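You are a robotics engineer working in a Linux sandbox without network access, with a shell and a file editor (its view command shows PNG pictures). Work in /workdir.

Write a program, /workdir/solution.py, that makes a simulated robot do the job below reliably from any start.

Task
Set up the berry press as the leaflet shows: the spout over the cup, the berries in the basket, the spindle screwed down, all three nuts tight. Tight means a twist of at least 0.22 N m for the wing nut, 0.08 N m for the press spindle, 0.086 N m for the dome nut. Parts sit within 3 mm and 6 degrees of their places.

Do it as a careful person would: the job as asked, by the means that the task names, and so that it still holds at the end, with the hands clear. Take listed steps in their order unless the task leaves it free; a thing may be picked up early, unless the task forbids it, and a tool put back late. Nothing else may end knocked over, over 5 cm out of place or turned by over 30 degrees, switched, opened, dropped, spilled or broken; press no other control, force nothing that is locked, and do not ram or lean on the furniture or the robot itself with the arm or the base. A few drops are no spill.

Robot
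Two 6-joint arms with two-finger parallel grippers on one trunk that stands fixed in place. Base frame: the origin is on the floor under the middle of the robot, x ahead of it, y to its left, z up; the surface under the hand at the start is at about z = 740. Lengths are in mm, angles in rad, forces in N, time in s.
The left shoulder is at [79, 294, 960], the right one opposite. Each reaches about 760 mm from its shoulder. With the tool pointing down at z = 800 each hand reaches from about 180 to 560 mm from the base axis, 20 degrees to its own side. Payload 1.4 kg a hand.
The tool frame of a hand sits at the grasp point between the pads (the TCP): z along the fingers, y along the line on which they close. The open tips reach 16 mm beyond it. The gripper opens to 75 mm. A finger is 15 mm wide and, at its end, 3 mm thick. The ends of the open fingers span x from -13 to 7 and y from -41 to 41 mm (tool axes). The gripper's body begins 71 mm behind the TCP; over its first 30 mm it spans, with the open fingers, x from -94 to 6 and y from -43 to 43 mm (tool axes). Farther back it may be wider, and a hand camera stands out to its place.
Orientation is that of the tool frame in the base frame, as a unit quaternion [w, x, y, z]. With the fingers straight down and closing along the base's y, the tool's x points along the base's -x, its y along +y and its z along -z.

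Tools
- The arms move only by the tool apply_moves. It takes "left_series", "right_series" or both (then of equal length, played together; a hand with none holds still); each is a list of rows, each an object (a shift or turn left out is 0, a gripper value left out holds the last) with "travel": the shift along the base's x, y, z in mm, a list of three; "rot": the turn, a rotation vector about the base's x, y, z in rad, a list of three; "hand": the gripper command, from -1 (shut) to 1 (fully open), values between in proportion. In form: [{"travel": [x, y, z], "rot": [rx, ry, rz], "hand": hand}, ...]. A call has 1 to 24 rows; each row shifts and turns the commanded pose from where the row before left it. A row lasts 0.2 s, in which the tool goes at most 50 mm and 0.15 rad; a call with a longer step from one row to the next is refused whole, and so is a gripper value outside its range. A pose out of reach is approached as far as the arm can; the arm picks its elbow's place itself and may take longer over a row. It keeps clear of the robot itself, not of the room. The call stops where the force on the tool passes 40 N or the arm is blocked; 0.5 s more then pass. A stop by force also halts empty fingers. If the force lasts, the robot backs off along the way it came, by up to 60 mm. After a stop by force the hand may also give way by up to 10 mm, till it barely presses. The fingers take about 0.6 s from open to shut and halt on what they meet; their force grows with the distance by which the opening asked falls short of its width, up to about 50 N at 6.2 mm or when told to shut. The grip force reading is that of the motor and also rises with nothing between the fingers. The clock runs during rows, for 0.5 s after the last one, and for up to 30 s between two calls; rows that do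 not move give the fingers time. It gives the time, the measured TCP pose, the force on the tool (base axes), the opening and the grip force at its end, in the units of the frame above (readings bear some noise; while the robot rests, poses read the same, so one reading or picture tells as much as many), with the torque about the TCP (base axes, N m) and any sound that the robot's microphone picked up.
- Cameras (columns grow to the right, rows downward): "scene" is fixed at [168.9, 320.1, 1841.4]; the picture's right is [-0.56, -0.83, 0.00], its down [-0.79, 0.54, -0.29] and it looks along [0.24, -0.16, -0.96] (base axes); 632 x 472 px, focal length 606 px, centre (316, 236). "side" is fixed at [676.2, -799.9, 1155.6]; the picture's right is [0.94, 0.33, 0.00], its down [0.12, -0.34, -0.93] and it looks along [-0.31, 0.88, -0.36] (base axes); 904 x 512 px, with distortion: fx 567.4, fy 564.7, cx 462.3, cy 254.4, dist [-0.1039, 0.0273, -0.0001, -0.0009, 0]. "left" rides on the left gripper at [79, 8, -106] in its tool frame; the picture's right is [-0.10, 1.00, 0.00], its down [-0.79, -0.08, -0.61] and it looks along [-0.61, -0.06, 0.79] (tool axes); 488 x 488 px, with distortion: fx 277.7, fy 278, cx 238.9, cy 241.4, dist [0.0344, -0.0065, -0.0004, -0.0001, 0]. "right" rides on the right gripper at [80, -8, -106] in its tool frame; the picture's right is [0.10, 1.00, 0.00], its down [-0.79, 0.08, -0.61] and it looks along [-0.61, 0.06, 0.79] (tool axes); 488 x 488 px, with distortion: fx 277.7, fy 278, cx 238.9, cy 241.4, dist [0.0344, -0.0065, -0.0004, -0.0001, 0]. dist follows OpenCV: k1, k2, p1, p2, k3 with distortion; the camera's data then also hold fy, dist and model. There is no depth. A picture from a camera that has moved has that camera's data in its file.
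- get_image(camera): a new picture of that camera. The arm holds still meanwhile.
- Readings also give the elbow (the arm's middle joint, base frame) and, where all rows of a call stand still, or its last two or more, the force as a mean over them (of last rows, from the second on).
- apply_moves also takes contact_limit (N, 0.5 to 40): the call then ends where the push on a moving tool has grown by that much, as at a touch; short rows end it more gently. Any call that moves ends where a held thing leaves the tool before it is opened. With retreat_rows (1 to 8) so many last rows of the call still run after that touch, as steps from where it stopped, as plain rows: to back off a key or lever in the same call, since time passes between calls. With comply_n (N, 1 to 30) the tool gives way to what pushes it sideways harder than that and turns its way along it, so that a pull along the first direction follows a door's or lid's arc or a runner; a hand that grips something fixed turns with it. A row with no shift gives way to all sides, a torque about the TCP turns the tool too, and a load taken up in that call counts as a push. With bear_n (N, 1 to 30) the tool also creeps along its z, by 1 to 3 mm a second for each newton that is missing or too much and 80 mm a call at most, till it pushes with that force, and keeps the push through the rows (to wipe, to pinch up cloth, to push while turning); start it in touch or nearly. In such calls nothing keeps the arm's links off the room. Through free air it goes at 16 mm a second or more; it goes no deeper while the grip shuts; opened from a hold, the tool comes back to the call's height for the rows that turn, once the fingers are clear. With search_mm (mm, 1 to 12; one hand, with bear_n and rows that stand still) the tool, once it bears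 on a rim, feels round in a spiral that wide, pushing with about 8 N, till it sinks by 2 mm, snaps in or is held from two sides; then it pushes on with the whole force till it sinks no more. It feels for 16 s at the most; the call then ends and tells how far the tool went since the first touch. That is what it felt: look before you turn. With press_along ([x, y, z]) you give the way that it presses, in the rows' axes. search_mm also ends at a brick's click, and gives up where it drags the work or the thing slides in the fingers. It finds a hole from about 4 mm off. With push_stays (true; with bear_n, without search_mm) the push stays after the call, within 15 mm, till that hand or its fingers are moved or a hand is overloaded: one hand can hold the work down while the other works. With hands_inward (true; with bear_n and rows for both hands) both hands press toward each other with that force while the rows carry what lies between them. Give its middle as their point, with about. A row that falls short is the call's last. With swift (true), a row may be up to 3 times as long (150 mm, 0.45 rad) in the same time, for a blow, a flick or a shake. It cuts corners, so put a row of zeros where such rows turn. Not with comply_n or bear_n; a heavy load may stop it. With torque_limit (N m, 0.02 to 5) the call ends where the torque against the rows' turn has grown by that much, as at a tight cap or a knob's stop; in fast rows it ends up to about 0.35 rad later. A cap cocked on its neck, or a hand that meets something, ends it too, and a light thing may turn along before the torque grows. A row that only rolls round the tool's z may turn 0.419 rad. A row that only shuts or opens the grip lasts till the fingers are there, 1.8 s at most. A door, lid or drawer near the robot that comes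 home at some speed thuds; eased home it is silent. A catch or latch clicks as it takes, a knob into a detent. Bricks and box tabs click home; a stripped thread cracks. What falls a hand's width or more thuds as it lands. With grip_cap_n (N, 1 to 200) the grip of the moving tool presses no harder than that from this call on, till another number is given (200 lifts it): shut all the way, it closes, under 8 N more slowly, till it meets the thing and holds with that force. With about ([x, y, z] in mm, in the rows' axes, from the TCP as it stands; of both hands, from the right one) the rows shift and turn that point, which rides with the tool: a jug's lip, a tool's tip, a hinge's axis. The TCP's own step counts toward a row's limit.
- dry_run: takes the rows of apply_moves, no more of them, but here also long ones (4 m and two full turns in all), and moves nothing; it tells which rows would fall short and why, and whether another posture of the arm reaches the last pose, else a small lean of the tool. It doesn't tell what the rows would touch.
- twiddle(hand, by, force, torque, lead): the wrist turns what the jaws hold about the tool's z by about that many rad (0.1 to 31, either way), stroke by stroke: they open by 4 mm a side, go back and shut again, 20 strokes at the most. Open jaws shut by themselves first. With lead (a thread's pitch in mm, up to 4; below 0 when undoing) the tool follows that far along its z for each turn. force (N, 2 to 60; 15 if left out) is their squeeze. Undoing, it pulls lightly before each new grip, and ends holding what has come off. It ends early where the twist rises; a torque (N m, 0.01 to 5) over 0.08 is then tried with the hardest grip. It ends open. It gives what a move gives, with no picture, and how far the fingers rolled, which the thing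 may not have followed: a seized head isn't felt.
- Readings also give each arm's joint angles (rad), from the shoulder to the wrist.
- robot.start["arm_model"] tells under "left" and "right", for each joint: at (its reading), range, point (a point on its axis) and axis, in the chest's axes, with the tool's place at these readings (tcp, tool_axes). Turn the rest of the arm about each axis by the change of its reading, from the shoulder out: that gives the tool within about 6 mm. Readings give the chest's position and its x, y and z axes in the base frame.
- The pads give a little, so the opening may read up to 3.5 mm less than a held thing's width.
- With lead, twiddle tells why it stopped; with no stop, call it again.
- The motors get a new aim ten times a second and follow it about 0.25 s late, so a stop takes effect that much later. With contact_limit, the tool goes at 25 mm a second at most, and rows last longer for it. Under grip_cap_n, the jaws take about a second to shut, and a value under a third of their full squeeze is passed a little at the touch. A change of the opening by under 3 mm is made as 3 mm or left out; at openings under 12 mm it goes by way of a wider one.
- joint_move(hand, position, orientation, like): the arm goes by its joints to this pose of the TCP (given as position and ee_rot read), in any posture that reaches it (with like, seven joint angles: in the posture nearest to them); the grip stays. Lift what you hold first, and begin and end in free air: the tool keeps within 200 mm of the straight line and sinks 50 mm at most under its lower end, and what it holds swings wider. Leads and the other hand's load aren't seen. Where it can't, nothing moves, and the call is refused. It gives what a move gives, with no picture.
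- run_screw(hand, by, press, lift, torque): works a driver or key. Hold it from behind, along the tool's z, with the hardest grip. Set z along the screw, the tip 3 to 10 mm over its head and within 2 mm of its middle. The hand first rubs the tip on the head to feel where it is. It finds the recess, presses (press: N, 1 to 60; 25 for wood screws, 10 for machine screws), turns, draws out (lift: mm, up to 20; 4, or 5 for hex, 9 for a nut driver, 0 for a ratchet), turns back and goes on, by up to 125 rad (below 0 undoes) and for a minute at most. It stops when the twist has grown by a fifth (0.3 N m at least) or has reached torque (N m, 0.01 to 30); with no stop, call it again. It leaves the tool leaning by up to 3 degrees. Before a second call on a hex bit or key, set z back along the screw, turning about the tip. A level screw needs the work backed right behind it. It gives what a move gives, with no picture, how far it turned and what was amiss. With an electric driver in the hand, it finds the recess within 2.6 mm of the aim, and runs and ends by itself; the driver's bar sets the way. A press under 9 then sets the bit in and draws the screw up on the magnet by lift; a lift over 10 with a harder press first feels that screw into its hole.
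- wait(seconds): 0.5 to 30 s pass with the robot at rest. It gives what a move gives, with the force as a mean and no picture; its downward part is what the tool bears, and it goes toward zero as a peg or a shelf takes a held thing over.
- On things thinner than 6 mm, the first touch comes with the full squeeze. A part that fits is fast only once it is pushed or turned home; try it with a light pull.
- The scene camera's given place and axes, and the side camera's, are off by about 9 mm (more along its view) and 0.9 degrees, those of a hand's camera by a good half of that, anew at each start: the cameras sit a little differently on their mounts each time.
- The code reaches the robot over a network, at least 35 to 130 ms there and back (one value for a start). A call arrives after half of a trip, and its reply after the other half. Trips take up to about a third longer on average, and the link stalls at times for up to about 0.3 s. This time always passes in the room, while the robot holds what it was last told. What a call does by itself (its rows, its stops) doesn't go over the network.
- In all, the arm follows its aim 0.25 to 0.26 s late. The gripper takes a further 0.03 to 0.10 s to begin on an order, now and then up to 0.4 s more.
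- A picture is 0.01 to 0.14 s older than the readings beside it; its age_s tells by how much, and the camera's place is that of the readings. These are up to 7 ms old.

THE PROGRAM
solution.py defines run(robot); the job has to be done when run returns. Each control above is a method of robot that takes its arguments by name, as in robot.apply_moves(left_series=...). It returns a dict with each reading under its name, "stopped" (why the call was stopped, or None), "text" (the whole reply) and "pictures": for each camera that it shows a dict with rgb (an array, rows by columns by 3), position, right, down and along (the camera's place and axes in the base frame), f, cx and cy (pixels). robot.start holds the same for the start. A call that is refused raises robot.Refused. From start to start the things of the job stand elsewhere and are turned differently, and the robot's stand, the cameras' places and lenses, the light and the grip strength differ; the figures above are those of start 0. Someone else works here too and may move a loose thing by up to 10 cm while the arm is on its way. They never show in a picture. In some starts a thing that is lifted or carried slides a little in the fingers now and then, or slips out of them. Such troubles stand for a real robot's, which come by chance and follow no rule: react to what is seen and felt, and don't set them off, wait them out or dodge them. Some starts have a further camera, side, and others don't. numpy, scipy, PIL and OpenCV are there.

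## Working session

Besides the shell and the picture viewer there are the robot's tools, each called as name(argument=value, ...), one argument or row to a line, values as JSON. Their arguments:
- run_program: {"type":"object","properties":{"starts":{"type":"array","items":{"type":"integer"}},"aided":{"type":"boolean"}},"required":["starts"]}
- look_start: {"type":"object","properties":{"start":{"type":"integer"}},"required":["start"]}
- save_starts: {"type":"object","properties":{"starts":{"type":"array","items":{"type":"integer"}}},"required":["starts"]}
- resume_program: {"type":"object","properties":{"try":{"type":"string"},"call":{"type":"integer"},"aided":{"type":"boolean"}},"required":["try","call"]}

Start 0 reads:
time_s: 0.0
left_position: [339.9, 200.1, 973.6]
left_ee_rot: [0.003, 0.001, 1.0, -0.005]
left_contact_force: [-1.0, 0.2, 0.2]
left_moment: [-0.01, 0.03, -0.03]
left_finger_gap: 75.1
left_grasp_force: 0.1
left_joint angles: [0.295, 0.248, 0.0, 1.569, 1.316, 1.562, 0.293]
left_elbow: [140.9, 274.9, 1216.0]
right_position: [310.1, -120.7, 973.3]
right_ee_rot: [0.0, -0.003, 1.0, 0.004]
right_contact_force: [0.2, 0.1, 0.1]
right_moment: [-0.01, 0.03, 0.02]
right_finger_gap: 75.1
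right_grasp_force: 0.0
right_joint angles: [0.545, 0.274, 0.0, 1.539, 1.323, 1.564, 0.539]
right_elbow: [138.1, -253.0, 1214.1]
chest position: [0.0, -0.1, 960.1]
chest axes: [[1.0, -0.0002, 0.0], [0.0002, 1.0, 0.0], [0.0, 0.0, 1.0]]
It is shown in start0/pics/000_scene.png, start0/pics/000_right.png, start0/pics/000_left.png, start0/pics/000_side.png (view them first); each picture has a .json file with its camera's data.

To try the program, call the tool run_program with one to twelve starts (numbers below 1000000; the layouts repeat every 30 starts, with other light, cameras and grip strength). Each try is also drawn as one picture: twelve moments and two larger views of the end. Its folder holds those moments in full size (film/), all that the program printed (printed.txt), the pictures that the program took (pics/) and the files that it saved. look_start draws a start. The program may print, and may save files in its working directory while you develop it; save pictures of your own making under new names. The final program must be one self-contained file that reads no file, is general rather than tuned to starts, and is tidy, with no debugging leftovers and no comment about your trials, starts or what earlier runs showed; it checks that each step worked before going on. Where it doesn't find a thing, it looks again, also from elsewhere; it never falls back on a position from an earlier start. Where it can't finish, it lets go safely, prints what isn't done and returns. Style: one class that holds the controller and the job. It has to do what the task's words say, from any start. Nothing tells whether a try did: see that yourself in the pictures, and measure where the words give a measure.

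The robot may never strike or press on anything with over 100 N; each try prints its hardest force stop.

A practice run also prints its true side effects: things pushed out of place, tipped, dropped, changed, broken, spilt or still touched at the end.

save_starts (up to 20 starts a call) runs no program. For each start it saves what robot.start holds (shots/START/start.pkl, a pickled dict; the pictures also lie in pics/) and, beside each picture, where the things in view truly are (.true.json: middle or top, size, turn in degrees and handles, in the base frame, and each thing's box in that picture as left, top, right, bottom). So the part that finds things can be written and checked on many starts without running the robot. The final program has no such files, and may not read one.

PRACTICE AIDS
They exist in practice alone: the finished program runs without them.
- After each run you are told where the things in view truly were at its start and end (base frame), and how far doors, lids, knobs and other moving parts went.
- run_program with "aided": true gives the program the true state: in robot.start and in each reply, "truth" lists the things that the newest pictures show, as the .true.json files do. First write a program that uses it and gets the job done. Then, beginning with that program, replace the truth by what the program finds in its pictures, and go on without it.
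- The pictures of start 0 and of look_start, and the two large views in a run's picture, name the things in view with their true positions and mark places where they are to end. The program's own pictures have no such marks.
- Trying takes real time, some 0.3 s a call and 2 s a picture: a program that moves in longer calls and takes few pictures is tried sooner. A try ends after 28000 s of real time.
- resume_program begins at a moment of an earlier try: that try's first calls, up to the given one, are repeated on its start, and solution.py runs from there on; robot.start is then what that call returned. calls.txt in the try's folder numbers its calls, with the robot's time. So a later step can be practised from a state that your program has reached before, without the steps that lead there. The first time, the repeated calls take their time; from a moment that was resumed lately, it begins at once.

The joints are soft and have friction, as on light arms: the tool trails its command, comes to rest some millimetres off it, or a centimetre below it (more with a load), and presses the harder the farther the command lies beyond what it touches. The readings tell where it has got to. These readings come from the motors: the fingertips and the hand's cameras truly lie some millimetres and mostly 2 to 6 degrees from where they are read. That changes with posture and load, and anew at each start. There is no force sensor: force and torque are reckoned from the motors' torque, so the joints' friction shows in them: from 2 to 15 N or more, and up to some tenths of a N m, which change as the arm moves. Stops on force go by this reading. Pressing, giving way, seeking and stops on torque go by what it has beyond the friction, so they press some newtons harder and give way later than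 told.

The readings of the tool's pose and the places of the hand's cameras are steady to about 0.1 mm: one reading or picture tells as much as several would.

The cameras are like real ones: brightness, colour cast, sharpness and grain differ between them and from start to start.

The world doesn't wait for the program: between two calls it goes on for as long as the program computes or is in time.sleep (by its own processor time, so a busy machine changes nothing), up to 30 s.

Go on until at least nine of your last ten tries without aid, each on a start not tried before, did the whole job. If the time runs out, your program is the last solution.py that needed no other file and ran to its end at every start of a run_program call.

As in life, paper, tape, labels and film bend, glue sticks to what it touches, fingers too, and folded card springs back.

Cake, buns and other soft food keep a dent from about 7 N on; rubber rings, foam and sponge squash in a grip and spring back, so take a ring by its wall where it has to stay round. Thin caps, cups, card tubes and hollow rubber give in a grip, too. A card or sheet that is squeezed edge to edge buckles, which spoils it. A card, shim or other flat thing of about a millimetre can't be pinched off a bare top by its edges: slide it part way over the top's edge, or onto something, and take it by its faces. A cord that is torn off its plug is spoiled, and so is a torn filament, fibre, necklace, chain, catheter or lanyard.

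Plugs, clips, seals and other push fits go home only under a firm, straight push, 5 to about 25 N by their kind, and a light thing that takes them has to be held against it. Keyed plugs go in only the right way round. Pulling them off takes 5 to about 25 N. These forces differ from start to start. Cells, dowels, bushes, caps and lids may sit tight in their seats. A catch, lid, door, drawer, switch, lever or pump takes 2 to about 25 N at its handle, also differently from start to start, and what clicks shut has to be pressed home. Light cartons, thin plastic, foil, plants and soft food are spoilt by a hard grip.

```bash
cd /workdir; ls -laR . | head -50; cat start0/pics/*.json; nproc; free -g; python3 -V
```

```text
.:
total 16
drwxr-xr-x  4 agent agent 4096 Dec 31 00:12 .
drwxr-xr-x 22 root  root  4096 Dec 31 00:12 ..
drwxr-xr-x  2 agent agent 4096 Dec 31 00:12 pics
drwxr-xr-x  3 agent agent 4096 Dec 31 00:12 start0

./pics:
total 8
drwxr-xr-x 2 agent agent 4096 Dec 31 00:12 .
drwxr-xr-x 4 agent agent 4096 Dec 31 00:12 ..

./start0:
total 12
drwxr-xr-x 3 agent agent 4096 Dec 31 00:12 .
drwxr-xr-x 4 agent agent 4096 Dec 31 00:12 ..
drwxr-xr-x 2 agent agent 4096 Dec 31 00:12 pics

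./start0/pics:
total 1696
drwxr-xr-x 2 agent agent   4096 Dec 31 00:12 .
drwxr-xr-x 3 agent agent   4096 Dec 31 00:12 ..
-rw-r--r-- 1 agent agent    275 Jan  1  1970 000_left.json
-rw-r--r-- 1 agent agent 318382 Jan  1  1970 000_left.png
-rw-r--r-- 1 agent agent    274 Jan  1  1970 000_right.json
-rw-r--r-- 1 agent agent 298421 Jan  1  1970 000_right.png
-rw-r--r-- 1 agent agent    197 Jan  1  1970 000_scene.json
-rw-r--r-- 1 agent agent 495804 Jan  1  1970 000_scene.png
-rw-r--r-- 1 agent agent    276 Jan  1  1970 000_side.json
-rw-r--r-- 1 agent agent 593123 Jan  1  1970 000_side.png
{"position": [259.4, 208.4, 1079.4], "right": [0.099, 0.9951, -0.0098], "down": [0.784, -0.0719, 0.6166], "along": [0.6128, -0.0687, -0.7872], "f": 277.7, "cx": 238.9, "cy": 241.4, "fy": 278.0, "dist": [0.0344, -0.0065, -0.0004, -0.0001, 0], "model": "radial", "age_s": 0.04}{"position": [230.9, -130.4, 1080.3], "right": [-0.1018, 0.9947, 0.0082], "down": [0.7865, 0.0754, 0.613], "along": [0.6092, 0.0688, -0.79], "f": 277.7, "cx": 238.9, "cy": 241.4, "fy": 278.0, "dist": [0.0344, -0.0065, -0.0004, -0.0001, 0], "model": "radial", "age_s": 0.018}{"position": [168.9, 320.1, 1841.4], "right": [-0.5643, -0.8256, 0.0], "down": [-0.7905, 0.5403, -0.2884], "along": [0.2381, -0.1627, -0.9575], "f": 606.3, "cx": 316.0, "cy": 236.0, "age_s": 0.044}{"position": [676.2, -799.9, 1155.6], "right": [0.9439, 0.3302, 0.0], "down": [0.1192, -0.3409, -0.9325], "along": [-0.3079, 0.8802, -0.3611], "f": 567.4, "cx": 462.3, "cy": 254.4, "fy": 564.7, "dist": [-0.1039, 0.0273, -0.0001, -0.0009, 0], "model": "radial", "age_s": 0.041}2
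               total        used        free      shared  buff/cache   available
Mem:               3           0           3           0           0           3
Swap:              0           0           0
Python 3.13.15
```

View /workdir/start0/pics/000_scene.png

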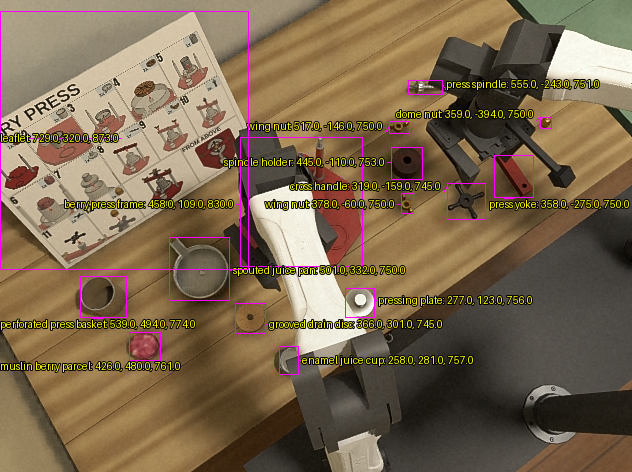

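View /workdir/start0/pics/000_right.png

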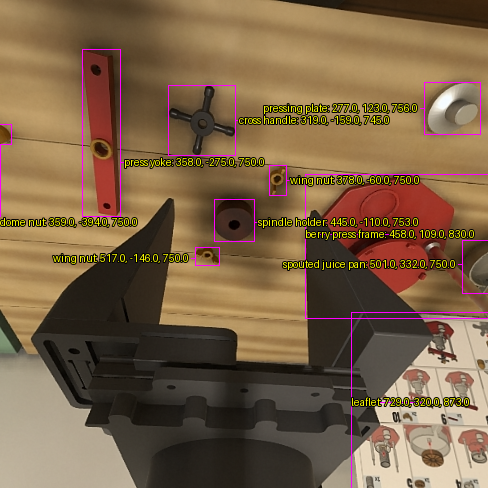

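View /workdir/start0/pics/000_left.png

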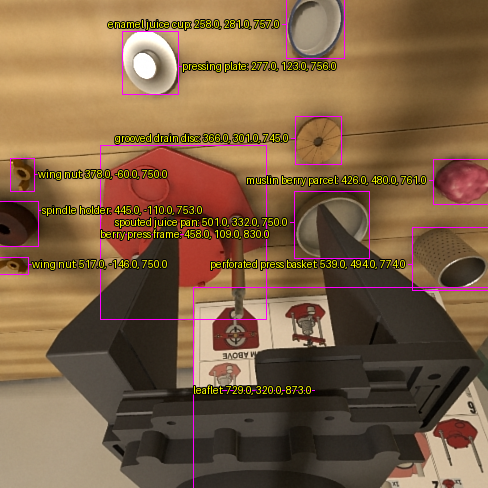

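View /workdir/start0/pics/000_side.png

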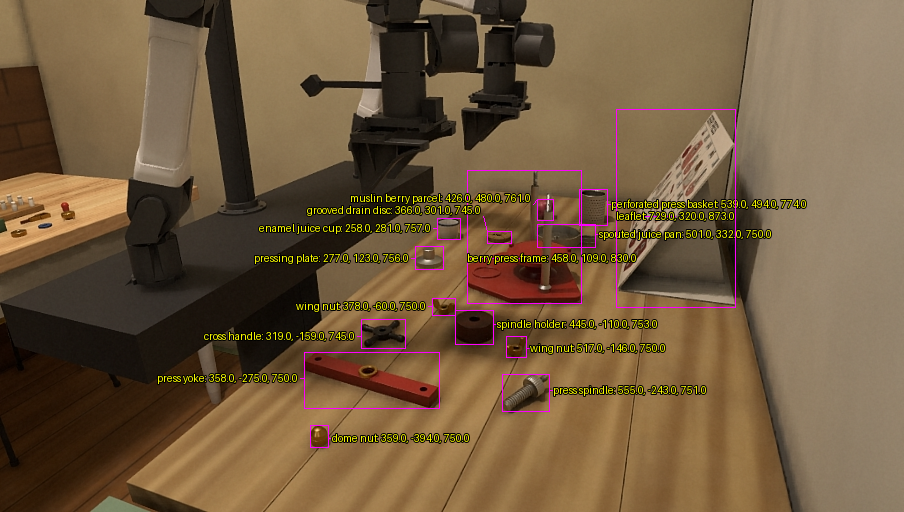

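save_starts(
  starts=[0,1,2,3,4,5,6,7,8,9,10,11,12,13,14,15,16,17,18,19],
)

```text
shots/0: start.pkl, pics/000_scene.true.json, pics/000_right.true.json, pics/000_left.true.json, pics/000_side.true.json
shots/1: start.pkl, pics/000_scene.true.json, pics/000_right.true.json, pics/000_left.true.json, pics/000_side.true.json
shots/2: start.pkl, pics/000_scene.true.json, pics/000_right.true.json, pics/000_left.true.json, pics/000_side.true.json
shots/3: start.pkl, pics/000_scene.true.json, pics/000_right.true.json, pics/000_left.true.json, pics/000_side.true.json
shots/4: start.pkl, pics/000_scene.true.json, pics/000_right.true.json, pics/000_left.true.json, pics/000_side.true.json
shots/5: start.pkl, pics/000_scene.true.json, pics/000_right.true.json, pics/000_left.true.json, pics/000_side.true.json
shots/6: start.pkl, pics/000_scene.true.json, pics/000_right.true.json, pics/000_left.true.json, pics/000_side.true.json
shots/7: start.pkl, pics/000_scene.true.json, pics/000_right.true.json, pics/000_left.true.json, pics/000_side.true.json
shots/8: start.pkl, pics/000_scene.true.json, pics/000_right.true.json, pics/000_left.true.json, pics/000_side.true.json
shots/9: start.pkl, pics/000_scene.true.json, pics/000_right.true.json, pics/000_left.true.json, pics/000_side.true.json
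shots/10: start.pkl, pics/000_scene.true.json, pics/000_right.true.json, pics/000_left.true.json, pics/000_side.true.json
shots/11: start.pkl, pics/000_scene.true.json, pics/000_right.true.json, pics/000_left.true.json, pics/000_side.true.json
shots/12: start.pkl, pics/000_scene.true.json, pics/000_right.true.json, pics/000_left.true.json, pics/000_side.true.json
shots/13: start.pkl, pics/000_scene.true.json, pics/000_right.true.json, pics/000_left.true.json, pics/000_side.true.json
shots/14: start.pkl, pics/000_scene.true.json, pics/000_right.true.json, pics/000_left.true.json, pics/000_side.true.json
shots/15: start.pkl, pics/000_scene.true.json, pics/000_right.true.json, pics/000_left.true.json, pics/000_side.true.json
shots/16: start.pkl, pics/000_scene.true.json, pics/000_right.true.json, pics/000_left.true.json, pics/000_side.true.json
shots/17: start.pkl, pics/000_scene.true.json, pics/000_right.true.json, pics/000_left.true.json, pics/000_side.true.json
shots/18: start.pkl, pics/000_scene.true.json, pics/000_right.true.json, pics/000_left.true.json, pics/000_side.true.json
shots/19: start.pkl, pics/000_scene.true.json, pics/000_right.true.json, pics/000_left.true.json, pics/000_side.true.json
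```

```bash
cd /workdir; ls -R shots | head -40; cat shots/0/pics/*scene.true.json; pip list 2>/dev/null; which gcc g++ cc
```

```text
shots:
0
1
10
11
12
13
14
15
16
17
18
19
2
3
4
5
6
7
8
9

shots/0:
pics
start.pkl

shots/0/pics:
000_left.json
000_left.png
000_left.true.json
000_right.json
000_right.png
000_right.true.json
000_scene.json
000_scene.png
000_scene.true.json
000_side.json
000_side.png
000_side.true.json

{"time_s": 0.0, "things": [{"name": "berry press frame", "centre": [458.0, 109.0, 830.0], "size": [210.0, 188.0, 181.0], "yaw": -70.0, "tilt": 0, "foot_top_z": [740.0, 921.0], "box": [240, 137, 362, 266]}, {"name": "enamel juice cup", "centre": [258.0, 281.0, 757.0], "size": [48.0, 46.0, 34.0], "yaw": 73.0, "tilt": 0, "foot_top_z": [740.0, 774.0], "box": [279, 346, 298, 374]}, {"name": "spouted juice pan", "centre": [501.0, 332.0, 750.0], "size": [100.0, 132.0, 20.0], "yaw": 98.0, "tilt": 0, "foot_top_z": [740.0, 760.0], "box": [169, 237, 229, 300]}, {"name": "grooved drain disc", "centre": [366.0, 301.0, 745.0], "size": [53.0, 53.0, 10.0], "yaw": -105.0, "tilt": 0, "foot_top_z": [740.0, 750.0], "box": [235, 303, 265, 333]}, {"name": "perforated press basket", "centre": [539.0, 494.0, 774.0], "size": [60.0, 60.0, 68.0], "yaw": 32.0, "tilt": 0, "foot_top_z": [740.0, 808.0], "box": [80, 276, 126, 317]}, {"name": "muslin berry parcel", "centre": [426.0, 480.0, 761.0], "size": [48.0, 47.0, 42.0], "yaw": -101.0, "tilt": 0, "foot_top_z": [740.0, 782.0], "box": [129, 332, 160, 360]}, {"name": "pressing plate", "centre": [277.0, 123.0, 756.0], "size": [53.0, 53.0, 32.0], "yaw": 58.0, "tilt": 0, "foot_top_z": [740.0, 772.0], "box": [345, 288, 374, 317]}, {"name": "press yoke", "centre": [358.0, -275.0, 750.0], "size": [188.0, 24.0, 21.0], "yaw": 174.0, "tilt": 0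, "foot_top_z": [740.0, 761.0], "box": [494, 155, 533, 197]}, {"name": "cross handle", "centre": [319.0, -159.0, 745.0], "size": [78.0, 78.0, 11.0], "yaw": 169.0, "tilt": 0, "foot_top_z": [740.0, 751.0], "box": [447, 183, 485, 219]}, {"name": "wing nut", "centre": [378.0, -60.0, 750.0], "size": [40.0, 18.0, 21.0], "yaw": -11.0, "tilt": 0, "foot_top_z": [740.0, 761.0], "box": [401, 193, 413, 213]}, {"name": "wing nut", "centre": [517.0, -146.0, 750.0], "size": [40.0, 18.0, 21.0], "yaw": 66.0, "tilt": 0, "foot_top_z": [740.0, 761.0], "box": [389, 121, 409, 133]}, {"name": "press spindle", "centre": [555.0, -243.0, 751.0], "size": [26.0, 26.0, 74.0], "yaw": -57.0, "tilt": 82, "foot_top_z": [731.0, 772.0], "box": [408, 80, 442, 94]}, {"name": "dome nut", "centre": [359.0, -394.0, 750.0], "size": [19.0, 19.0, 20.0], "yaw": 3.0, "tilt": 0, "foot_top_z": [740.0, 759.0], "box": [540, 117, 551, 128]}, {"name": "spindle holder", "centre": [445.0, -110.0, 753.0], "size": [56.0, 56.0, 26.0], "yaw": -90.0, "tilt": 0, "foot_top_z": [740.0, 766.0], "box": [391, 147, 422, 179]}, {"name": "leaflet", "centre": [729.0, 320.0, 873.0], "size": [420.0, 193.0, 265.0], "yaw": -90.0, "tilt": 0, "foot_top_z": [740.0, 1005.0], "box": [0, 11, 248, 269]}]}which: no gcc in (/usr/local/sbin:/usr/local/bin:/usr/sbin:/usr/bin:/sbin:/bin)
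which: no g++ in (/usr/local/sbin:/usr/local/bin:/usr/sbin:/usr/bin:/sbin:/bin)
which: no cc in (/usr/local/sbin:/usr/local/bin:/usr/sbin:/usr/bin:/sbin:/bin)
```

save_starts(
  starts=[20,21,22,23,24,25,26,27,28,29],
)

```text
shots/20: start.pkl, pics/000_scene.true.json, pics/000_right.true.json, pics/000_left.true.json, pics/000_side.true.json
shots/21: start.pkl, pics/000_scene.true.json, pics/000_right.true.json, pics/000_left.true.json, pics/000_side.true.json
shots/22: start.pkl, pics/000_scene.true.json, pics/000_right.true.json, pics/000_left.true.json, pics/000_side.true.json
shots/23: start.pkl, pics/000_scene.true.json, pics/000_right.true.json, pics/000_left.true.json, pics/000_side.true.json
shots/24: start.pkl, pics/000_scene.true.json, pics/000_right.true.json, pics/000_left.true.json, pics/000_side.true.json
shots/25: start.pkl, pics/000_scene.true.json, pics/000_right.true.json, pics/000_left.true.json, pics/000_side.true.json
shots/26: start.pkl, pics/000_scene.true.json, pics/000_right.true.json, pics/000_left.true.json, pics/000_side.true.json
shots/27: start.pkl, pics/000_scene.true.json, pics/000_right.true.json, pics/000_left.true.json, pics/000_side.true.json
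shots/28: start.pkl, pics/000_scene.true.json, pics/000_right.true.json, pics/000_left.true.json, pics/000_side.true.json
shots/29: start.pkl, pics/000_scene.true.json, pics/000_right.true.json, pics/000_left.true.json, pics/000_side.true.json
```

```bash
cd /workdir; python3 - <<'E'
import pickle, json, numpy as np, sys
import scipy, cv2, PIL
print(np.__version__, scipy.__version__, cv2.__version__, PIL.__version__)
s=pickle.load(open('shots/0/start.pkl','rb'))
for k,v in s.items():
    if k=='pictures':
        for c,p in v.items(): print(c,{a:(b.shape if hasattr(b,'shape') and a=='rgb' else b) for a,b in p.items()})
    else: print(k,':',v)
E
python3 -c "
import importlib.metadata as m
print([d.metadata['Name'] for d in m.distributions()])"; lscpu | head -30; df -h /workdir /tmp
```

```text
2.3.5 1.16.1 4.12.0 12.3.0
stopped : None
text : time_s: 0.0
left_position: [339.9, 200.1, 973.6]
left_ee_rot: [0.003, 0.001, 1.0, -0.005]
left_contact_force: [-1.0, 0.2, 0.2]
left_moment: [-0.01, 0.03, -0.03]
left_finger_gap: 75.1
left_grasp_force: 0.1
left_joint angles: [0.295, 0.248, 0.0, 1.569, 1.316, 1.562, 0.293]
left_elbow: [140.9, 274.9, 1216.0]
right_position: [310.1, -120.7, 973.3]
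right_ee_rot: [0.0, -0.003, 1.0, 0.004]
right_contact_force: [0.2, 0.1, 0.1]
right_moment: [-0.01, 0.03, 0.02]
right_finger_gap: 75.1
right_grasp_force: 0.0
right_joint angles: [0.545, 0.274, 0.0, 1.539, 1.323, 1.564, 0.539]
right_elbow: [138.1, -253.0, 1214.1]
chest position: [0.0, -0.1, 960.1]
chest axes: [[1.0, -0.0002, 0.0], [0.0002, 1.0, 0.0], [0.0, 0.0, 1.0]]
time_s : 0.0
left_position : [339.9, 200.1, 973.6]
left_ee_rot : [0.003, 0.001, 1.0, -0.005]
left_contact_force : [-1.0, 0.2, 0.2]
left_moment : [-0.01, 0.03, -0.03]
left_finger_gap : 75.1
left_grasp_force : 0.1
left_joint angles : [0.295, 0.248, 0.0, 1.569, 1.316, 1.562, 0.293]
left_elbow : [140.9, 274.9, 1216.0]
right_position : [310.1, -120.7, 973.3]
right_ee_rot : [0.0, -0.003, 1.0, 0.004]
right_contact_force : [0.2, 0.1, 0.1]
right_moment : [-0.01, 0.03, 0.02]
right_finger_gap : 75.1
right_grasp_force : 0.0
right_joint angles : [0.545, 0.274, 0.0, 1.539, 1.323, 1.564, 0.539]
right_elbow : [138.1, -253.0, 1214.1]
chest position : [0.0, -0.1, 960.1]
chest axes : [[1.0, -0.0002, 0.0], [0.0002, 1.0, 0.0], [0.0, 0.0, 1.0]]
scene {'position': array([ 168.9,  320.1, 1841.4]), 'right': array([-0.5643, -0.8256,  0.    ]), 'down': array([-0.7905,  0.5403, -0.2884]), 'along': array([ 0.2381, -0.1627, -0.9575]), 'f': 606.3, 'cx': 316.0, 'cy': 236.0, 'age_s': 0.044, 'rgb': (472, 632, 3)}
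right {'position': array([ 230.9, -130.4, 1080.3]), 'right': array([-0.1018,  0.9947,  0.0082]), 'down': array([0.7865, 0.0754, 0.613 ]), 'along': array([ 0.6092,  0.0688, -0.79  ]), 'f': 277.7, 'cx': 238.9, 'cy': 241.4, 'fy': 278.0, 'dist': array([ 0.0344, -0.0065, -0.0004, -0.0001,  0.    ]), 'model': 'radial', 'age_s': 0.018, 'rgb': (488, 488, 3)}
left {'position': array([ 259.4,  208.4, 1079.4]), 'right': array([ 0.099 ,  0.9951, -0.0098]), 'down': array([ 0.784 , -0.0719,  0.6166]), 'along': array([ 0.6128, -0.0687, -0.7872]), 'f': 277.7, 'cx': 238.9, 'cy': 241.4, 'fy': 278.0, 'dist': array([ 0.0344, -0.0065, -0.0004, -0.0001,  0.    ]), 'model': 'radial', 'age_s': 0.04, 'rgb': (488, 488, 3)}
side {'position': array([ 676.2, -799.9, 1155.6]), 'right': array([0.9439, 0.3302, 0.    ]), 'down': array([ 0.1192, -0.3409, -0.9325]), 'along': array([-0.3079,  0.8802, -0.3611]), 'f': 567.4, 'cx': 462.3, 'cy': 254.4, 'fy': 564.7, 'dist': array([-1.039e-01,  2.730e-02, -1.000e-04, -9.000e-04,  0.000e+00]), 'model': 'radial', 'age_s': 0.041, 'rgb': (512, 904, 3)}
arm_model : {'left': {'at': [0.29496, 0.24784, 0.0, 1.56975, 1.31615, 1.56277, 0.29391], 'range': [[-2.58309, 3.01942], [-1.53589, 2.05949], [0.0, 0.0], [0.03491, 3.05433], [-1.53589, 1.53589], [0.03491, 3.10669], [-2.05949, 2.05949]], 'point': [[60.0, 300.0, -40.9], [79.1, 294.2, 0.0], [79.1, 294.2, 0.0], [141.1, 275.3, 255.9], [382.4, 202.0, 254.3], [420.8, 190.4, 180.6], [383.2, 201.5, 145.0]], 'axis': [[0.0, 0.0, -1.0], [0.2908, 0.9568, 0.0], [0.0, 0.0, 0.0], [0.2908, 0.9568, 0.0], [0.2908, 0.9568, 0.0], [0.9568, -0.2907, 0.0079], [-0.0052, 0.0101, 0.9999]], 'slides': [False, False, False, False, False, False, False], 'tcp': [339.9, 200.2, 13.7], 'tool_axes': [[-1.0, 0.001, -0.0052], [0.0011, 1.0, -0.01], [0.0052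, -0.0101, -0.9999]]}, 'right': {'at': [0.54437, 0.27332, 0.0, 1.54008, 1.32331, 1.56399, 0.53948], 'range': [[-2.58309, 3.01942], [-1.53589, 2.05949], [0.0, 0.0], [0.03491, 3.05433], [-1.53589, 1.53589], [0.03491, 3.10669], [-2.05949, 2.05949]], 'point': [[60.0, -300.0, -40.9], [77.1, -289.6, 0.0], [77.1, -289.6, 0.0], [138.1, -252.7, 254.2], [353.8, -122.1, 253.6], [387.9, -101.5, 179.8], [354.2, -121.6, 144.3]], 'axis': [[0.0, 0.0, 1.0], [-0.5179, 0.8555, 0.0], [0.0, 0.0, 0.0], [-0.5179, 0.8555, 0.0], [-0.5179, 0.8555, 0.0], [-0.8555, -0.5178, -0.0049], [0.0006, 0.0084, -1.0]], 'slides': [False, False, False, False, False, False, False], 'tcp': [310.3, -120.8, 13.3], 'tool_axes': [[-1.0, -0.0048, -0.0007], [-0.0048, 1.0, 0.0084], [0.0006, 0.0084, -1.0]]}}
['opencv-python-headless', 'PyOpenGL', 'scipy', 'pillow', 'fsspec', 'numpy', 'absl-py', 'glfw', 'mujoco', 'etils', 'typing_extensions', 'importlib_resources', 'zipp']
Filesystem      Size  Used Avail Use% Mounted on
/dev/vda        252G  1.5G   80G   2% /
/dev/vda        252G  1.5G   80G   2% /bash: lscpu: command not found
```

```bash
cd /workdir; mkdir -p tmp; python3 - <<'E'
import pickle, json, numpy as np, glob, cv2
for st in range(30):
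    s=pickle.load(open(f'shots/{st}/start.pkl','rb'))
    th={}
    for f in sorted(glob.glob(f'shots/{st}/pics/*.true.json')):
        for t in json.load(open(f))['things']:
            th[(t['name'],tuple(t['centre']))]=t
    print('==',st,list(s['pictures']),s['left_position'],s['right_position'],s['chest position'],[ (c,p['rgb'].shape[:2],round(p['f'])) for c,p in s['pictures'].items()], s['pictures']['scene']['position'])
    if st<4:
      for k in sorted(th):
        t=th[k]; print('   ',t['name'],t['centre'],t['size'],t['yaw'],t['tilt'],t['foot_top_z'],{a:b for a,b in t.items() if a not in('name','centre','size','yaw','tilt','foot_top_z','box')})
E
```

```text
== 0 ['scene', 'right', 'left', 'side'] [339.9, 200.1, 973.6] [310.1, -120.7, 973.3] [0.0, -0.1, 960.1] [('scene', (472, 632), 606), ('right', (488, 488), 278), ('left', (488, 488), 278), ('side', (512, 904), 567)] [ 168.9  320.1 1841.4]
    berry press frame [458.0, 109.0, 830.0] [210.0, 188.0, 181.0] -70.0 0 [740.0, 921.0] {}
    cross handle [319.0, -159.0, 745.0] [78.0, 78.0, 11.0] 169.0 0 [740.0, 751.0] {}
    dome nut [359.0, -394.0, 750.0] [19.0, 19.0, 20.0] 3.0 0 [740.0, 759.0] {}
    enamel juice cup [258.0, 281.0, 757.0] [48.0, 46.0, 34.0] 73.0 0 [740.0, 774.0] {}
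    grooved drain disc [366.0, 301.0, 745.0] [53.0, 53.0, 10.0] -105.0 0 [740.0, 750.0] {}
    leaflet [729.0, 320.0, 873.0] [420.0, 193.0, 265.0] -90.0 0 [740.0, 1005.0] {}
    muslin berry parcel [426.0, 480.0, 761.0] [48.0, 47.0, 42.0] -101.0 0 [740.0, 782.0] {}
    perforated press basket [539.0, 494.0, 774.0] [60.0, 60.0, 68.0] 32.0 0 [740.0, 808.0] {}
    press spindle [555.0, -243.0, 751.0] [26.0, 26.0, 74.0] -57.0 82 [731.0, 772.0] {}
    press yoke [358.0, -275.0, 750.0] [188.0, 24.0, 21.0] 174.0 0 [740.0, 761.0] {}
    pressing plate [277.0, 123.0, 756.0] [53.0, 53.0, 32.0] 58.0 0 [740.0, 772.0] {}
    spindle holder [445.0, -110.0, 753.0] [56.0, 56.0, 26.0] -90.0 0 [740.0, 766.0] {}
    spouted juice pan [501.0, 332.0, 750.0] [100.0, 132.0, 20.0] 98.0 0 [740.0, 760.0] {}
    wing nut [378.0, -60.0, 750.0] [40.0, 18.0, 21.0] -11.0 0 [740.0, 761.0] {}
    wing nut [517.0, -146.0, 750.0] [40.0, 18.0, 21.0] 66.0 0 [740.0, 761.0] {}
== 1 ['scene', 'right', 'left', 'side'] [321.2, 447.2, 972.4] [315.0, -346.8, 968.0] [0.1, 0.3, 959.8] [('scene', (472, 632), 489), ('right', (488, 488), 278), ('left', (488, 488), 278), ('side', (512, 904), 630)] [ 363.   509.7 2293.4]
    berry press frame [388.0, 328.0, 830.0] [210.0, 188.0, 181.0] -34.0 0 [740.0, 921.0] {}
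    cross handle [599.0, 143.0, 745.0] [78.0, 78.0, 11.0] -49.0 0 [740.0, 751.0] {}
    dome nut [616.0, -67.0, 750.0] [19.0, 19.0, 20.0] -160.0 0 [740.0, 759.0] {}
    enamel juice cup [431.0, 530.0, 757.0] [48.0, 46.0, 34.0] 21.0 0 [740.0, 774.0] {}
    grooved drain disc [8.0, 528.0, 745.0] [53.0, 53.0, 10.0] 61.0 0 [740.0, 750.0] {}
    leaflet [430.0, 742.0, 873.0] [420.0, 193.0, 265.0] -45.0 0 [740.0, 1005.0] {}
    muslin berry parcel [120.0, 571.0, 761.0] [48.0, 47.0, 42.0] -9.0 0 [740.0, 782.0] {}
    perforated press basket [193.0, 705.0, 774.0] [60.0, 60.0, 68.0] 21.0 0 [740.0, 808.0] {}
    press spindle [630.0, 503.0, 751.0] [26.0, 26.0, 74.0] 114.0 82 [731.0, 772.0] {}
    press yoke [684.0, 191.0, 750.0] [188.0, 24.0, 21.0] -32.0 0 [740.0, 761.0] {}
    pressing plate [346.0, 101.0, 756.0] [53.0, 53.0, 32.0] -149.0 0 [740.0, 772.0] {}
    spindle holder [534.0, 237.0, 753.0] [56.0, 56.0, 26.0] -45.0 0 [740.0, 766.0] {}
    spouted juice pan [210.0, 476.0, 750.0] [100.0, 132.0, 20.0] -176.0 0 [740.0, 760.0] {}
    wing nut [477.0, 37.0, 750.0] [40.0, 18.0, 21.0] -112.0 0 [740.0, 761.0] {}
    wing nut [787.0, 359.0, 750.0] [40.0, 18.0, 21.0] 35.0 0 [740.0, 761.0] {}
== 2 ['scene', 'right', 'left', 'side'] [274.7, 188.9, 1015.9] [316.8, -101.7, 974.6] [0.2, -0.0, 960.0] [('scene', (472, 632), 518), ('right', (488, 488), 278), ('left', (488, 488), 278), ('side', (512, 904), 638)] [ -44.4  211.6 1884.5]
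    berry press frame [371.0, 111.0, 830.0] [210.0, 188.0, 181.0] -101.0 0 [740.0, 921.0] {}
    cross handle [387.0, -325.0, 745.0] [78.0, 78.0, 11.0] 87.0 0 [740.0, 751.0] {}
    dome nut [539.0, 5.0, 750.0] [19.0, 19.0, 20.0] 69.0 0 [740.0, 759.0] {}
    enamel juice cup [205.0, 83.0, 757.0] [48.0, 46.0, 34.0] -124.0 0 [740.0, 774.0] {}
    grooved drain disc [383.0, 641.0, 745.0] [53.0, 53.0, 10.0] -137.0 0 [740.0, 750.0] {}
    leaflet [675.0, 249.0, 873.0] [420.0, 193.0, 265.0] -91.0 0 [740.0, 1005.0] {}
    muslin berry parcel [291.0, 440.0, 761.0] [48.0, 47.0, 42.0] -57.0 0 [740.0, 782.0] {}
    perforated press basket [435.0, 497.0, 774.0] [60.0, 60.0, 68.0] 37.0 0 [740.0, 808.0] {}
    press spindle [304.0, -206.0, 751.0] [26.0, 26.0, 74.0] -58.0 82 [731.0, 772.0] {}
    press yoke [563.0, -130.0, 750.0] [188.0, 24.0, 21.0] 172.0 0 [740.0, 761.0] {}
    pressing plate [260.0, -339.0, 756.0] [53.0, 53.0, 32.0] -51.0 0 [740.0, 772.0] {}
    spindle holder [395.0, -60.0, 753.0] [56.0, 56.0, 26.0] -90.0 0 [740.0, 766.0] {}
    spouted juice pan [458.0, 321.0, 750.0] [100.0, 132.0, 20.0] -63.0 0 [740.0, 760.0] {}
    wing nut [255.0, -107.0, 750.0] [40.0, 18.0, 21.0] 120.0 0 [740.0, 761.0] {}
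    wing nut [353.0, -132.0, 750.0] [40.0, 18.0, 21.0] -68.0 0 [740.0, 761.0] {}
== 3 ['scene', 'right', 'left', 'side'] [295.0, 409.7, 972.0] [309.9, -243.1, 973.8] [-0.1, 0.1, 960.1] [('scene', (472, 632), 512), ('right', (488, 488), 278), ('left', (488, 488), 278), ('side', (512, 904), 571)] [ 177.9  148.7 1844.2]
    berry press frame [349.0, 38.0, 830.0] [210.0, 188.0, 181.0] -3.0 0 [740.0, 921.0] {}
    cross handle [637.0, 37.0, 745.0] [78.0, 78.0, 11.0] 99.0 0 [740.0, 751.0] {}
    dome nut [378.0, -286.0, 750.0] [19.0, 19.0, 20.0] 36.0 0 [740.0, 759.0] {}
    enamel juice cup [533.0, 85.0, 757.0] [48.0, 46.0, 34.0] -149.0 0 [740.0, 774.0] {}
    grooved drain disc [346.0, 197.0, 745.0] [53.0, 53.0, 10.0] 151.0 0 [740.0, 750.0] {}
    leaflet [723.0, 338.0, 873.0] [420.0, 193.0, 265.0] -89.0 0 [740.0, 1005.0] {}
    muslin berry parcel [468.0, 419.0, 761.0] [48.0, 47.0, 42.0] -73.0 0 [740.0, 782.0] {}
    perforated press basket [282.0, 436.0, 774.0] [60.0, 60.0, 68.0] -135.0 0 [740.0, 808.0] {}
    press spindle [680.0, -113.0, 751.0] [26.0, 26.0, 74.0] 18.0 82 [731.0, 772.0] {}
    press yoke [547.0, -153.0, 750.0] [188.0, 24.0, 21.0] 107.0 0 [740.0, 761.0] {}
    pressing plate [450.0, -276.0, 756.0] [53.0, 53.0, 32.0] 24.0 0 [740.0, 772.0] {}
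    spindle holder [445.0, -110.0, 753.0] [56.0, 56.0, 26.0] -90.0 0 [740.0, 766.0] {}
    spouted juice pan [486.0, 301.0, 750.0] [100.0, 132.0, 20.0] -91.0 0 [740.0, 760.0] {}
    wing nut [252.0, -229.0, 750.0] [40.0, 18.0, 21.0] -120.0 0 [740.0, 761.0] {}
    wing nut [590.0, -360.0, 750.0] [40.0, 18.0, 21.0] 31.0 0 [740.0, 761.0] {}
== 4 ['scene', 'right', 'left', 'side'] [320.8, 227.3, 1009.5] [322.3, -93.9, 973.7] [0.1, -0.0, 960.1] [('scene', (472, 632), 648), ('right', (488, 488), 278), ('left', (488, 488), 278), ('side', (512, 904), 622)] [ 278.1  248.1 2206.8]
== 5 ['scene', 'right', 'left', 'side'] [284.4, 427.1, 971.2] [345.0, -194.4, 974.5] [0.1, 0.1, 959.9] [('scene', (472, 632), 355), ('right', (488, 488), 278), ('left', (488, 488), 278), ('side', (512, 904), 638)] [ 396.7  159.4 1882.6]
== 6 ['scene', 'right', 'left', 'side'] [311.0, 121.3, 974.3] [269.8, -452.7, 1026.0] [-0.1, -0.4, 960.0] [('scene', (472, 632), 648), ('right', (488, 488), 278), ('left', (488, 488), 278), ('side', (512, 904), 638)] [  48.4  341.9 2194. ]
== 7 ['scene', 'right', 'left', 'side'] [302.1, 138.4, 974.0] [260.7, -85.0, 1001.6] [-0.0, -0.2, 960.0] [('scene', (472, 632), 407), ('right', (488, 488), 278), ('left', (488, 488), 278), ('side', (512, 904), 579)] [ 664.9 -152.6 1880.6]
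== 8 ['scene', 'right', 'left', 'side'] [284.0, 430.3, 970.8] [316.7, -234.2, 974.0] [0.1, -0.2, 959.9] [('scene', (472, 632), 401), ('right', (488, 488), 278), ('left', (488, 488), 278), ('side', (512, 904), 638)] [ 698.5 -295.6 1837.1]
== 9 ['scene', 'right', 'left', 'side'] [300.4, 146.4, 1000.5] [310.2, -130.0, 976.0] [-0.2, 0.1, 960.0] [('scene', (472, 632), 488), ('right', (488, 488), 278), ('left', (488, 488), 278), ('side', (512, 904), 638)] [ 162.6  380.2 1832.5]
== 10 ['scene', 'right', 'left', 'side'] [319.6, 95.3, 975.5] [317.8, -232.1, 1015.4] [0.1, 0.1, 959.8] [('scene', (472, 632), 628), ('right', (488, 488), 278), ('left', (488, 488), 278), ('side', (512, 904), 570)] [ 723.8 -812.9 1855.4]
== 11 ['scene', 'right', 'left', 'side'] [270.7, 44.3, 973.9] [265.9, -290.1, 971.8] [0.1, -0.0, 959.8] [('scene', (472, 632), 475), ('right', (488, 488), 278), ('left', (488, 488), 278), ('side', (512, 904), 638)] [ 600.3  -43.7 1830.3]
== 12 ['scene', 'right', 'left', 'side'] [314.3, 102.4, 974.6] [322.8, -227.0, 972.9] [0.0, 0.0, 959.9] [('scene', (472, 632), 574), ('right', (488, 488), 278), ('left', (488, 488), 278), ('side', (512, 904), 638)] [ 168.   151.5 1911.3]
== 13 ['scene', 'right', 'left', 'side'] [293.6, 412.6, 972.1] [326.5, -220.8, 1005.9] [-0.0, 0.0, 960.1] [('scene', (472, 632), 567), ('right', (488, 488), 278), ('left', (488, 488), 278), ('side', (512, 904), 638)] [ 149.3  212.  1831.4]
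== 14 ['scene', 'right', 'left', 'side'] [242.3, 485.6, 972.2] [280.1, -435.5, 993.2] [-0.2, 0.0, 959.9] [('scene', (472, 632), 648), ('right', (488, 488), 278), ('left', (488, 488), 278), ('side', (512, 904), 620)] [  40.3 -245.7 2155.8]
== 15 ['scene', 'right', 'left', 'side'] [336.0, 205.3, 974.3] [317.7, -99.6, 974.9] [-0.2, -0.0, 960.1] [('scene', (472, 632), 309), ('right', (488, 488), 278), ('left', (488, 488), 278), ('side', (512, 904), 547)] [  26.7   15.7 1479.7]
== 16 ['scene', 'right', 'left', 'side'] [287.9, 421.1, 973.7] [229.8, -496.4, 1001.8] [-0.1, 0.0, 960.1] [('scene', (472, 632), 510), ('right', (488, 488), 278), ('left', (488, 488), 278), ('side', (512, 904), 638)] [  19.4  -28.5 1830.3]
== 17 ['scene', 'right', 'left', 'side'] [297.6, 406.0, 971.1] [303.3, -250.9, 1005.2] [0.3, 0.0, 960.0] [('scene', (472, 632), 648), ('right', (488, 488), 278), ('left', (488, 488), 278), ('side', (512, 904), 638)] [  15.5 -268.7 2179.7]
== 18 ['scene', 'right', 'left', 'side'] [341.5, 198.4, 974.3] [257.4, -94.0, 1014.6] [-0.0, -0.2, 960.1] [('scene', (472, 632), 648), ('right', (488, 488), 278), ('left', (488, 488), 278), ('side', (512, 904), 638)] [ 704.1  -25.9 2207.8]
== 19 ['scene', 'right', 'left', 'side'] [298.6, 150.7, 974.0] [306.2, -139.9, 976.5] [-0.1, -0.2, 960.0] [('scene', (472, 632), 554), ('right', (488, 488), 278), ('left', (488, 488), 278), ('side', (512, 904), 638)] [ 654.8 -314.  2186.2]
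== 20 ['scene', 'right', 'left', 'side'] [299.5, 398.9, 992.3] [312.8, -312.1, 1018.8] [0.0, 0.1, 960.0] [('scene', (472, 632), 648), ('right', (488, 488), 278), ('left', (488, 488), 278), ('side', (512, 904), 611)] [   5.5   32.3 2210.2]
== 21 ['scene', 'right', 'left', 'side'] [257.5, 464.0, 967.5] [313.3, -105.9, 974.7] [0.2, -0.0, 960.1] [('scene', (472, 632), 571), ('right', (488, 488), 278), ('left', (488, 488), 278), ('side', (512, 904), 638)] [ 161.9 -106.6 1860. ]
== 22 ['scene', 'right', 'left', 'side'] [272.2, 32.2, 974.7] [198.0, -522.7, 994.4] [-0.2, -0.0, 960.0] [('scene', (472, 632), 477), ('right', (488, 488), 278), ('left', (488, 488), 278), ('side', (512, 904), 638)] [ 225.7   15.4 1841.3]
== 23 ['scene', 'right', 'left', 'side'] [304.8, 133.5, 974.5] [267.7, -460.4, 973.1] [-0.0, 0.1, 959.9] [('scene', (472, 632), 469), ('right', (488, 488), 278), ('left', (488, 488), 278), ('side', (512, 904), 592)] [ 191.   300.6 1851.7]
== 24 ['scene', 'right', 'left', 'side'] [338.8, 195.0, 973.9] [261.9, -73.4, 974.7] [-0.1, 0.1, 959.9] [('scene', (472, 632), 513), ('right', (488, 488), 278), ('left', (488, 488), 278), ('side', (512, 904), 638)] [ 518.5   24.2 1984. ]
== 25 ['scene', 'right', 'left', 'side'] [294.3, 149.8, 974.3] [313.1, -119.2, 974.4] [0.3, 0.3, 960.2] [('scene', (472, 632), 301), ('right', (488, 488), 278), ('left', (488, 488), 278), ('side', (512, 904), 590)] [  20.6   19.1 1475.1]
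== 26 ['scene', 'right', 'left', 'side'] [316.6, 237.7, 1028.7] [268.6, -42.9, 975.0] [-0.3, -0.0, 960.0] [('scene', (472, 632), 542), ('right', (488, 488), 278), ('left', (488, 488), 278), ('side', (512, 904), 638)] [ 646.6  141.5 1897.4]
== 27 ['scene', 'right', 'left', 'side'] [337.2, 208.5, 973.9] [264.7, -67.6, 974.3] [0.2, -0.1, 959.9] [('scene', (472, 632), 318), ('right', (488, 488), 278), ('left', (488, 488), 278), ('side', (512, 904), 638)] [  23.1   11.2 1475.7]
== 28 ['scene', 'right', 'left', 'side'] [269.7, 450.2, 1006.9] [311.2, -118.3, 974.7] [-0.1, -0.1, 960.1] [('scene', (472, 632), 564), ('right', (488, 488), 278), ('left', (488, 488), 278), ('side', (512, 904), 571)] [ 146.4  189.6 1825.3]
== 29 ['scene', 'right', 'left', 'side'] [283.2, 429.4, 971.1] [322.4, -225.5, 973.1] [-0.0, -0.0, 960.0] [('scene', (472, 632), 354), ('right', (488, 488), 278), ('left', (488, 488), 278), ('side', (512, 904), 575)] [ 329.7  179.8 1841.9]
```

```bash
cd /workdir; python3 - <<'E'
import pickle, json, numpy as np, glob, cv2
for g in range(5):
    ims=[]
    for st in range(g*6,g*6+6):
        s=pickle.load(open(f'shots/{st}/start.pkl','rb'))
        im=s['pictures']['scene']['rgb'][:,:,::-1].copy()
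        im=cv2.resize(im,(632,472))
        cv2.putText(im,str(st),(5,25),0,0.8,(0,255,255),2)
        ims.append(im)
    cv2.imwrite(f'tmp/sc{g}.png',np.vstack([np.hstack(ims[:3]),np.hstack(ims[3:])]))
E
```

```text
(no output)
```

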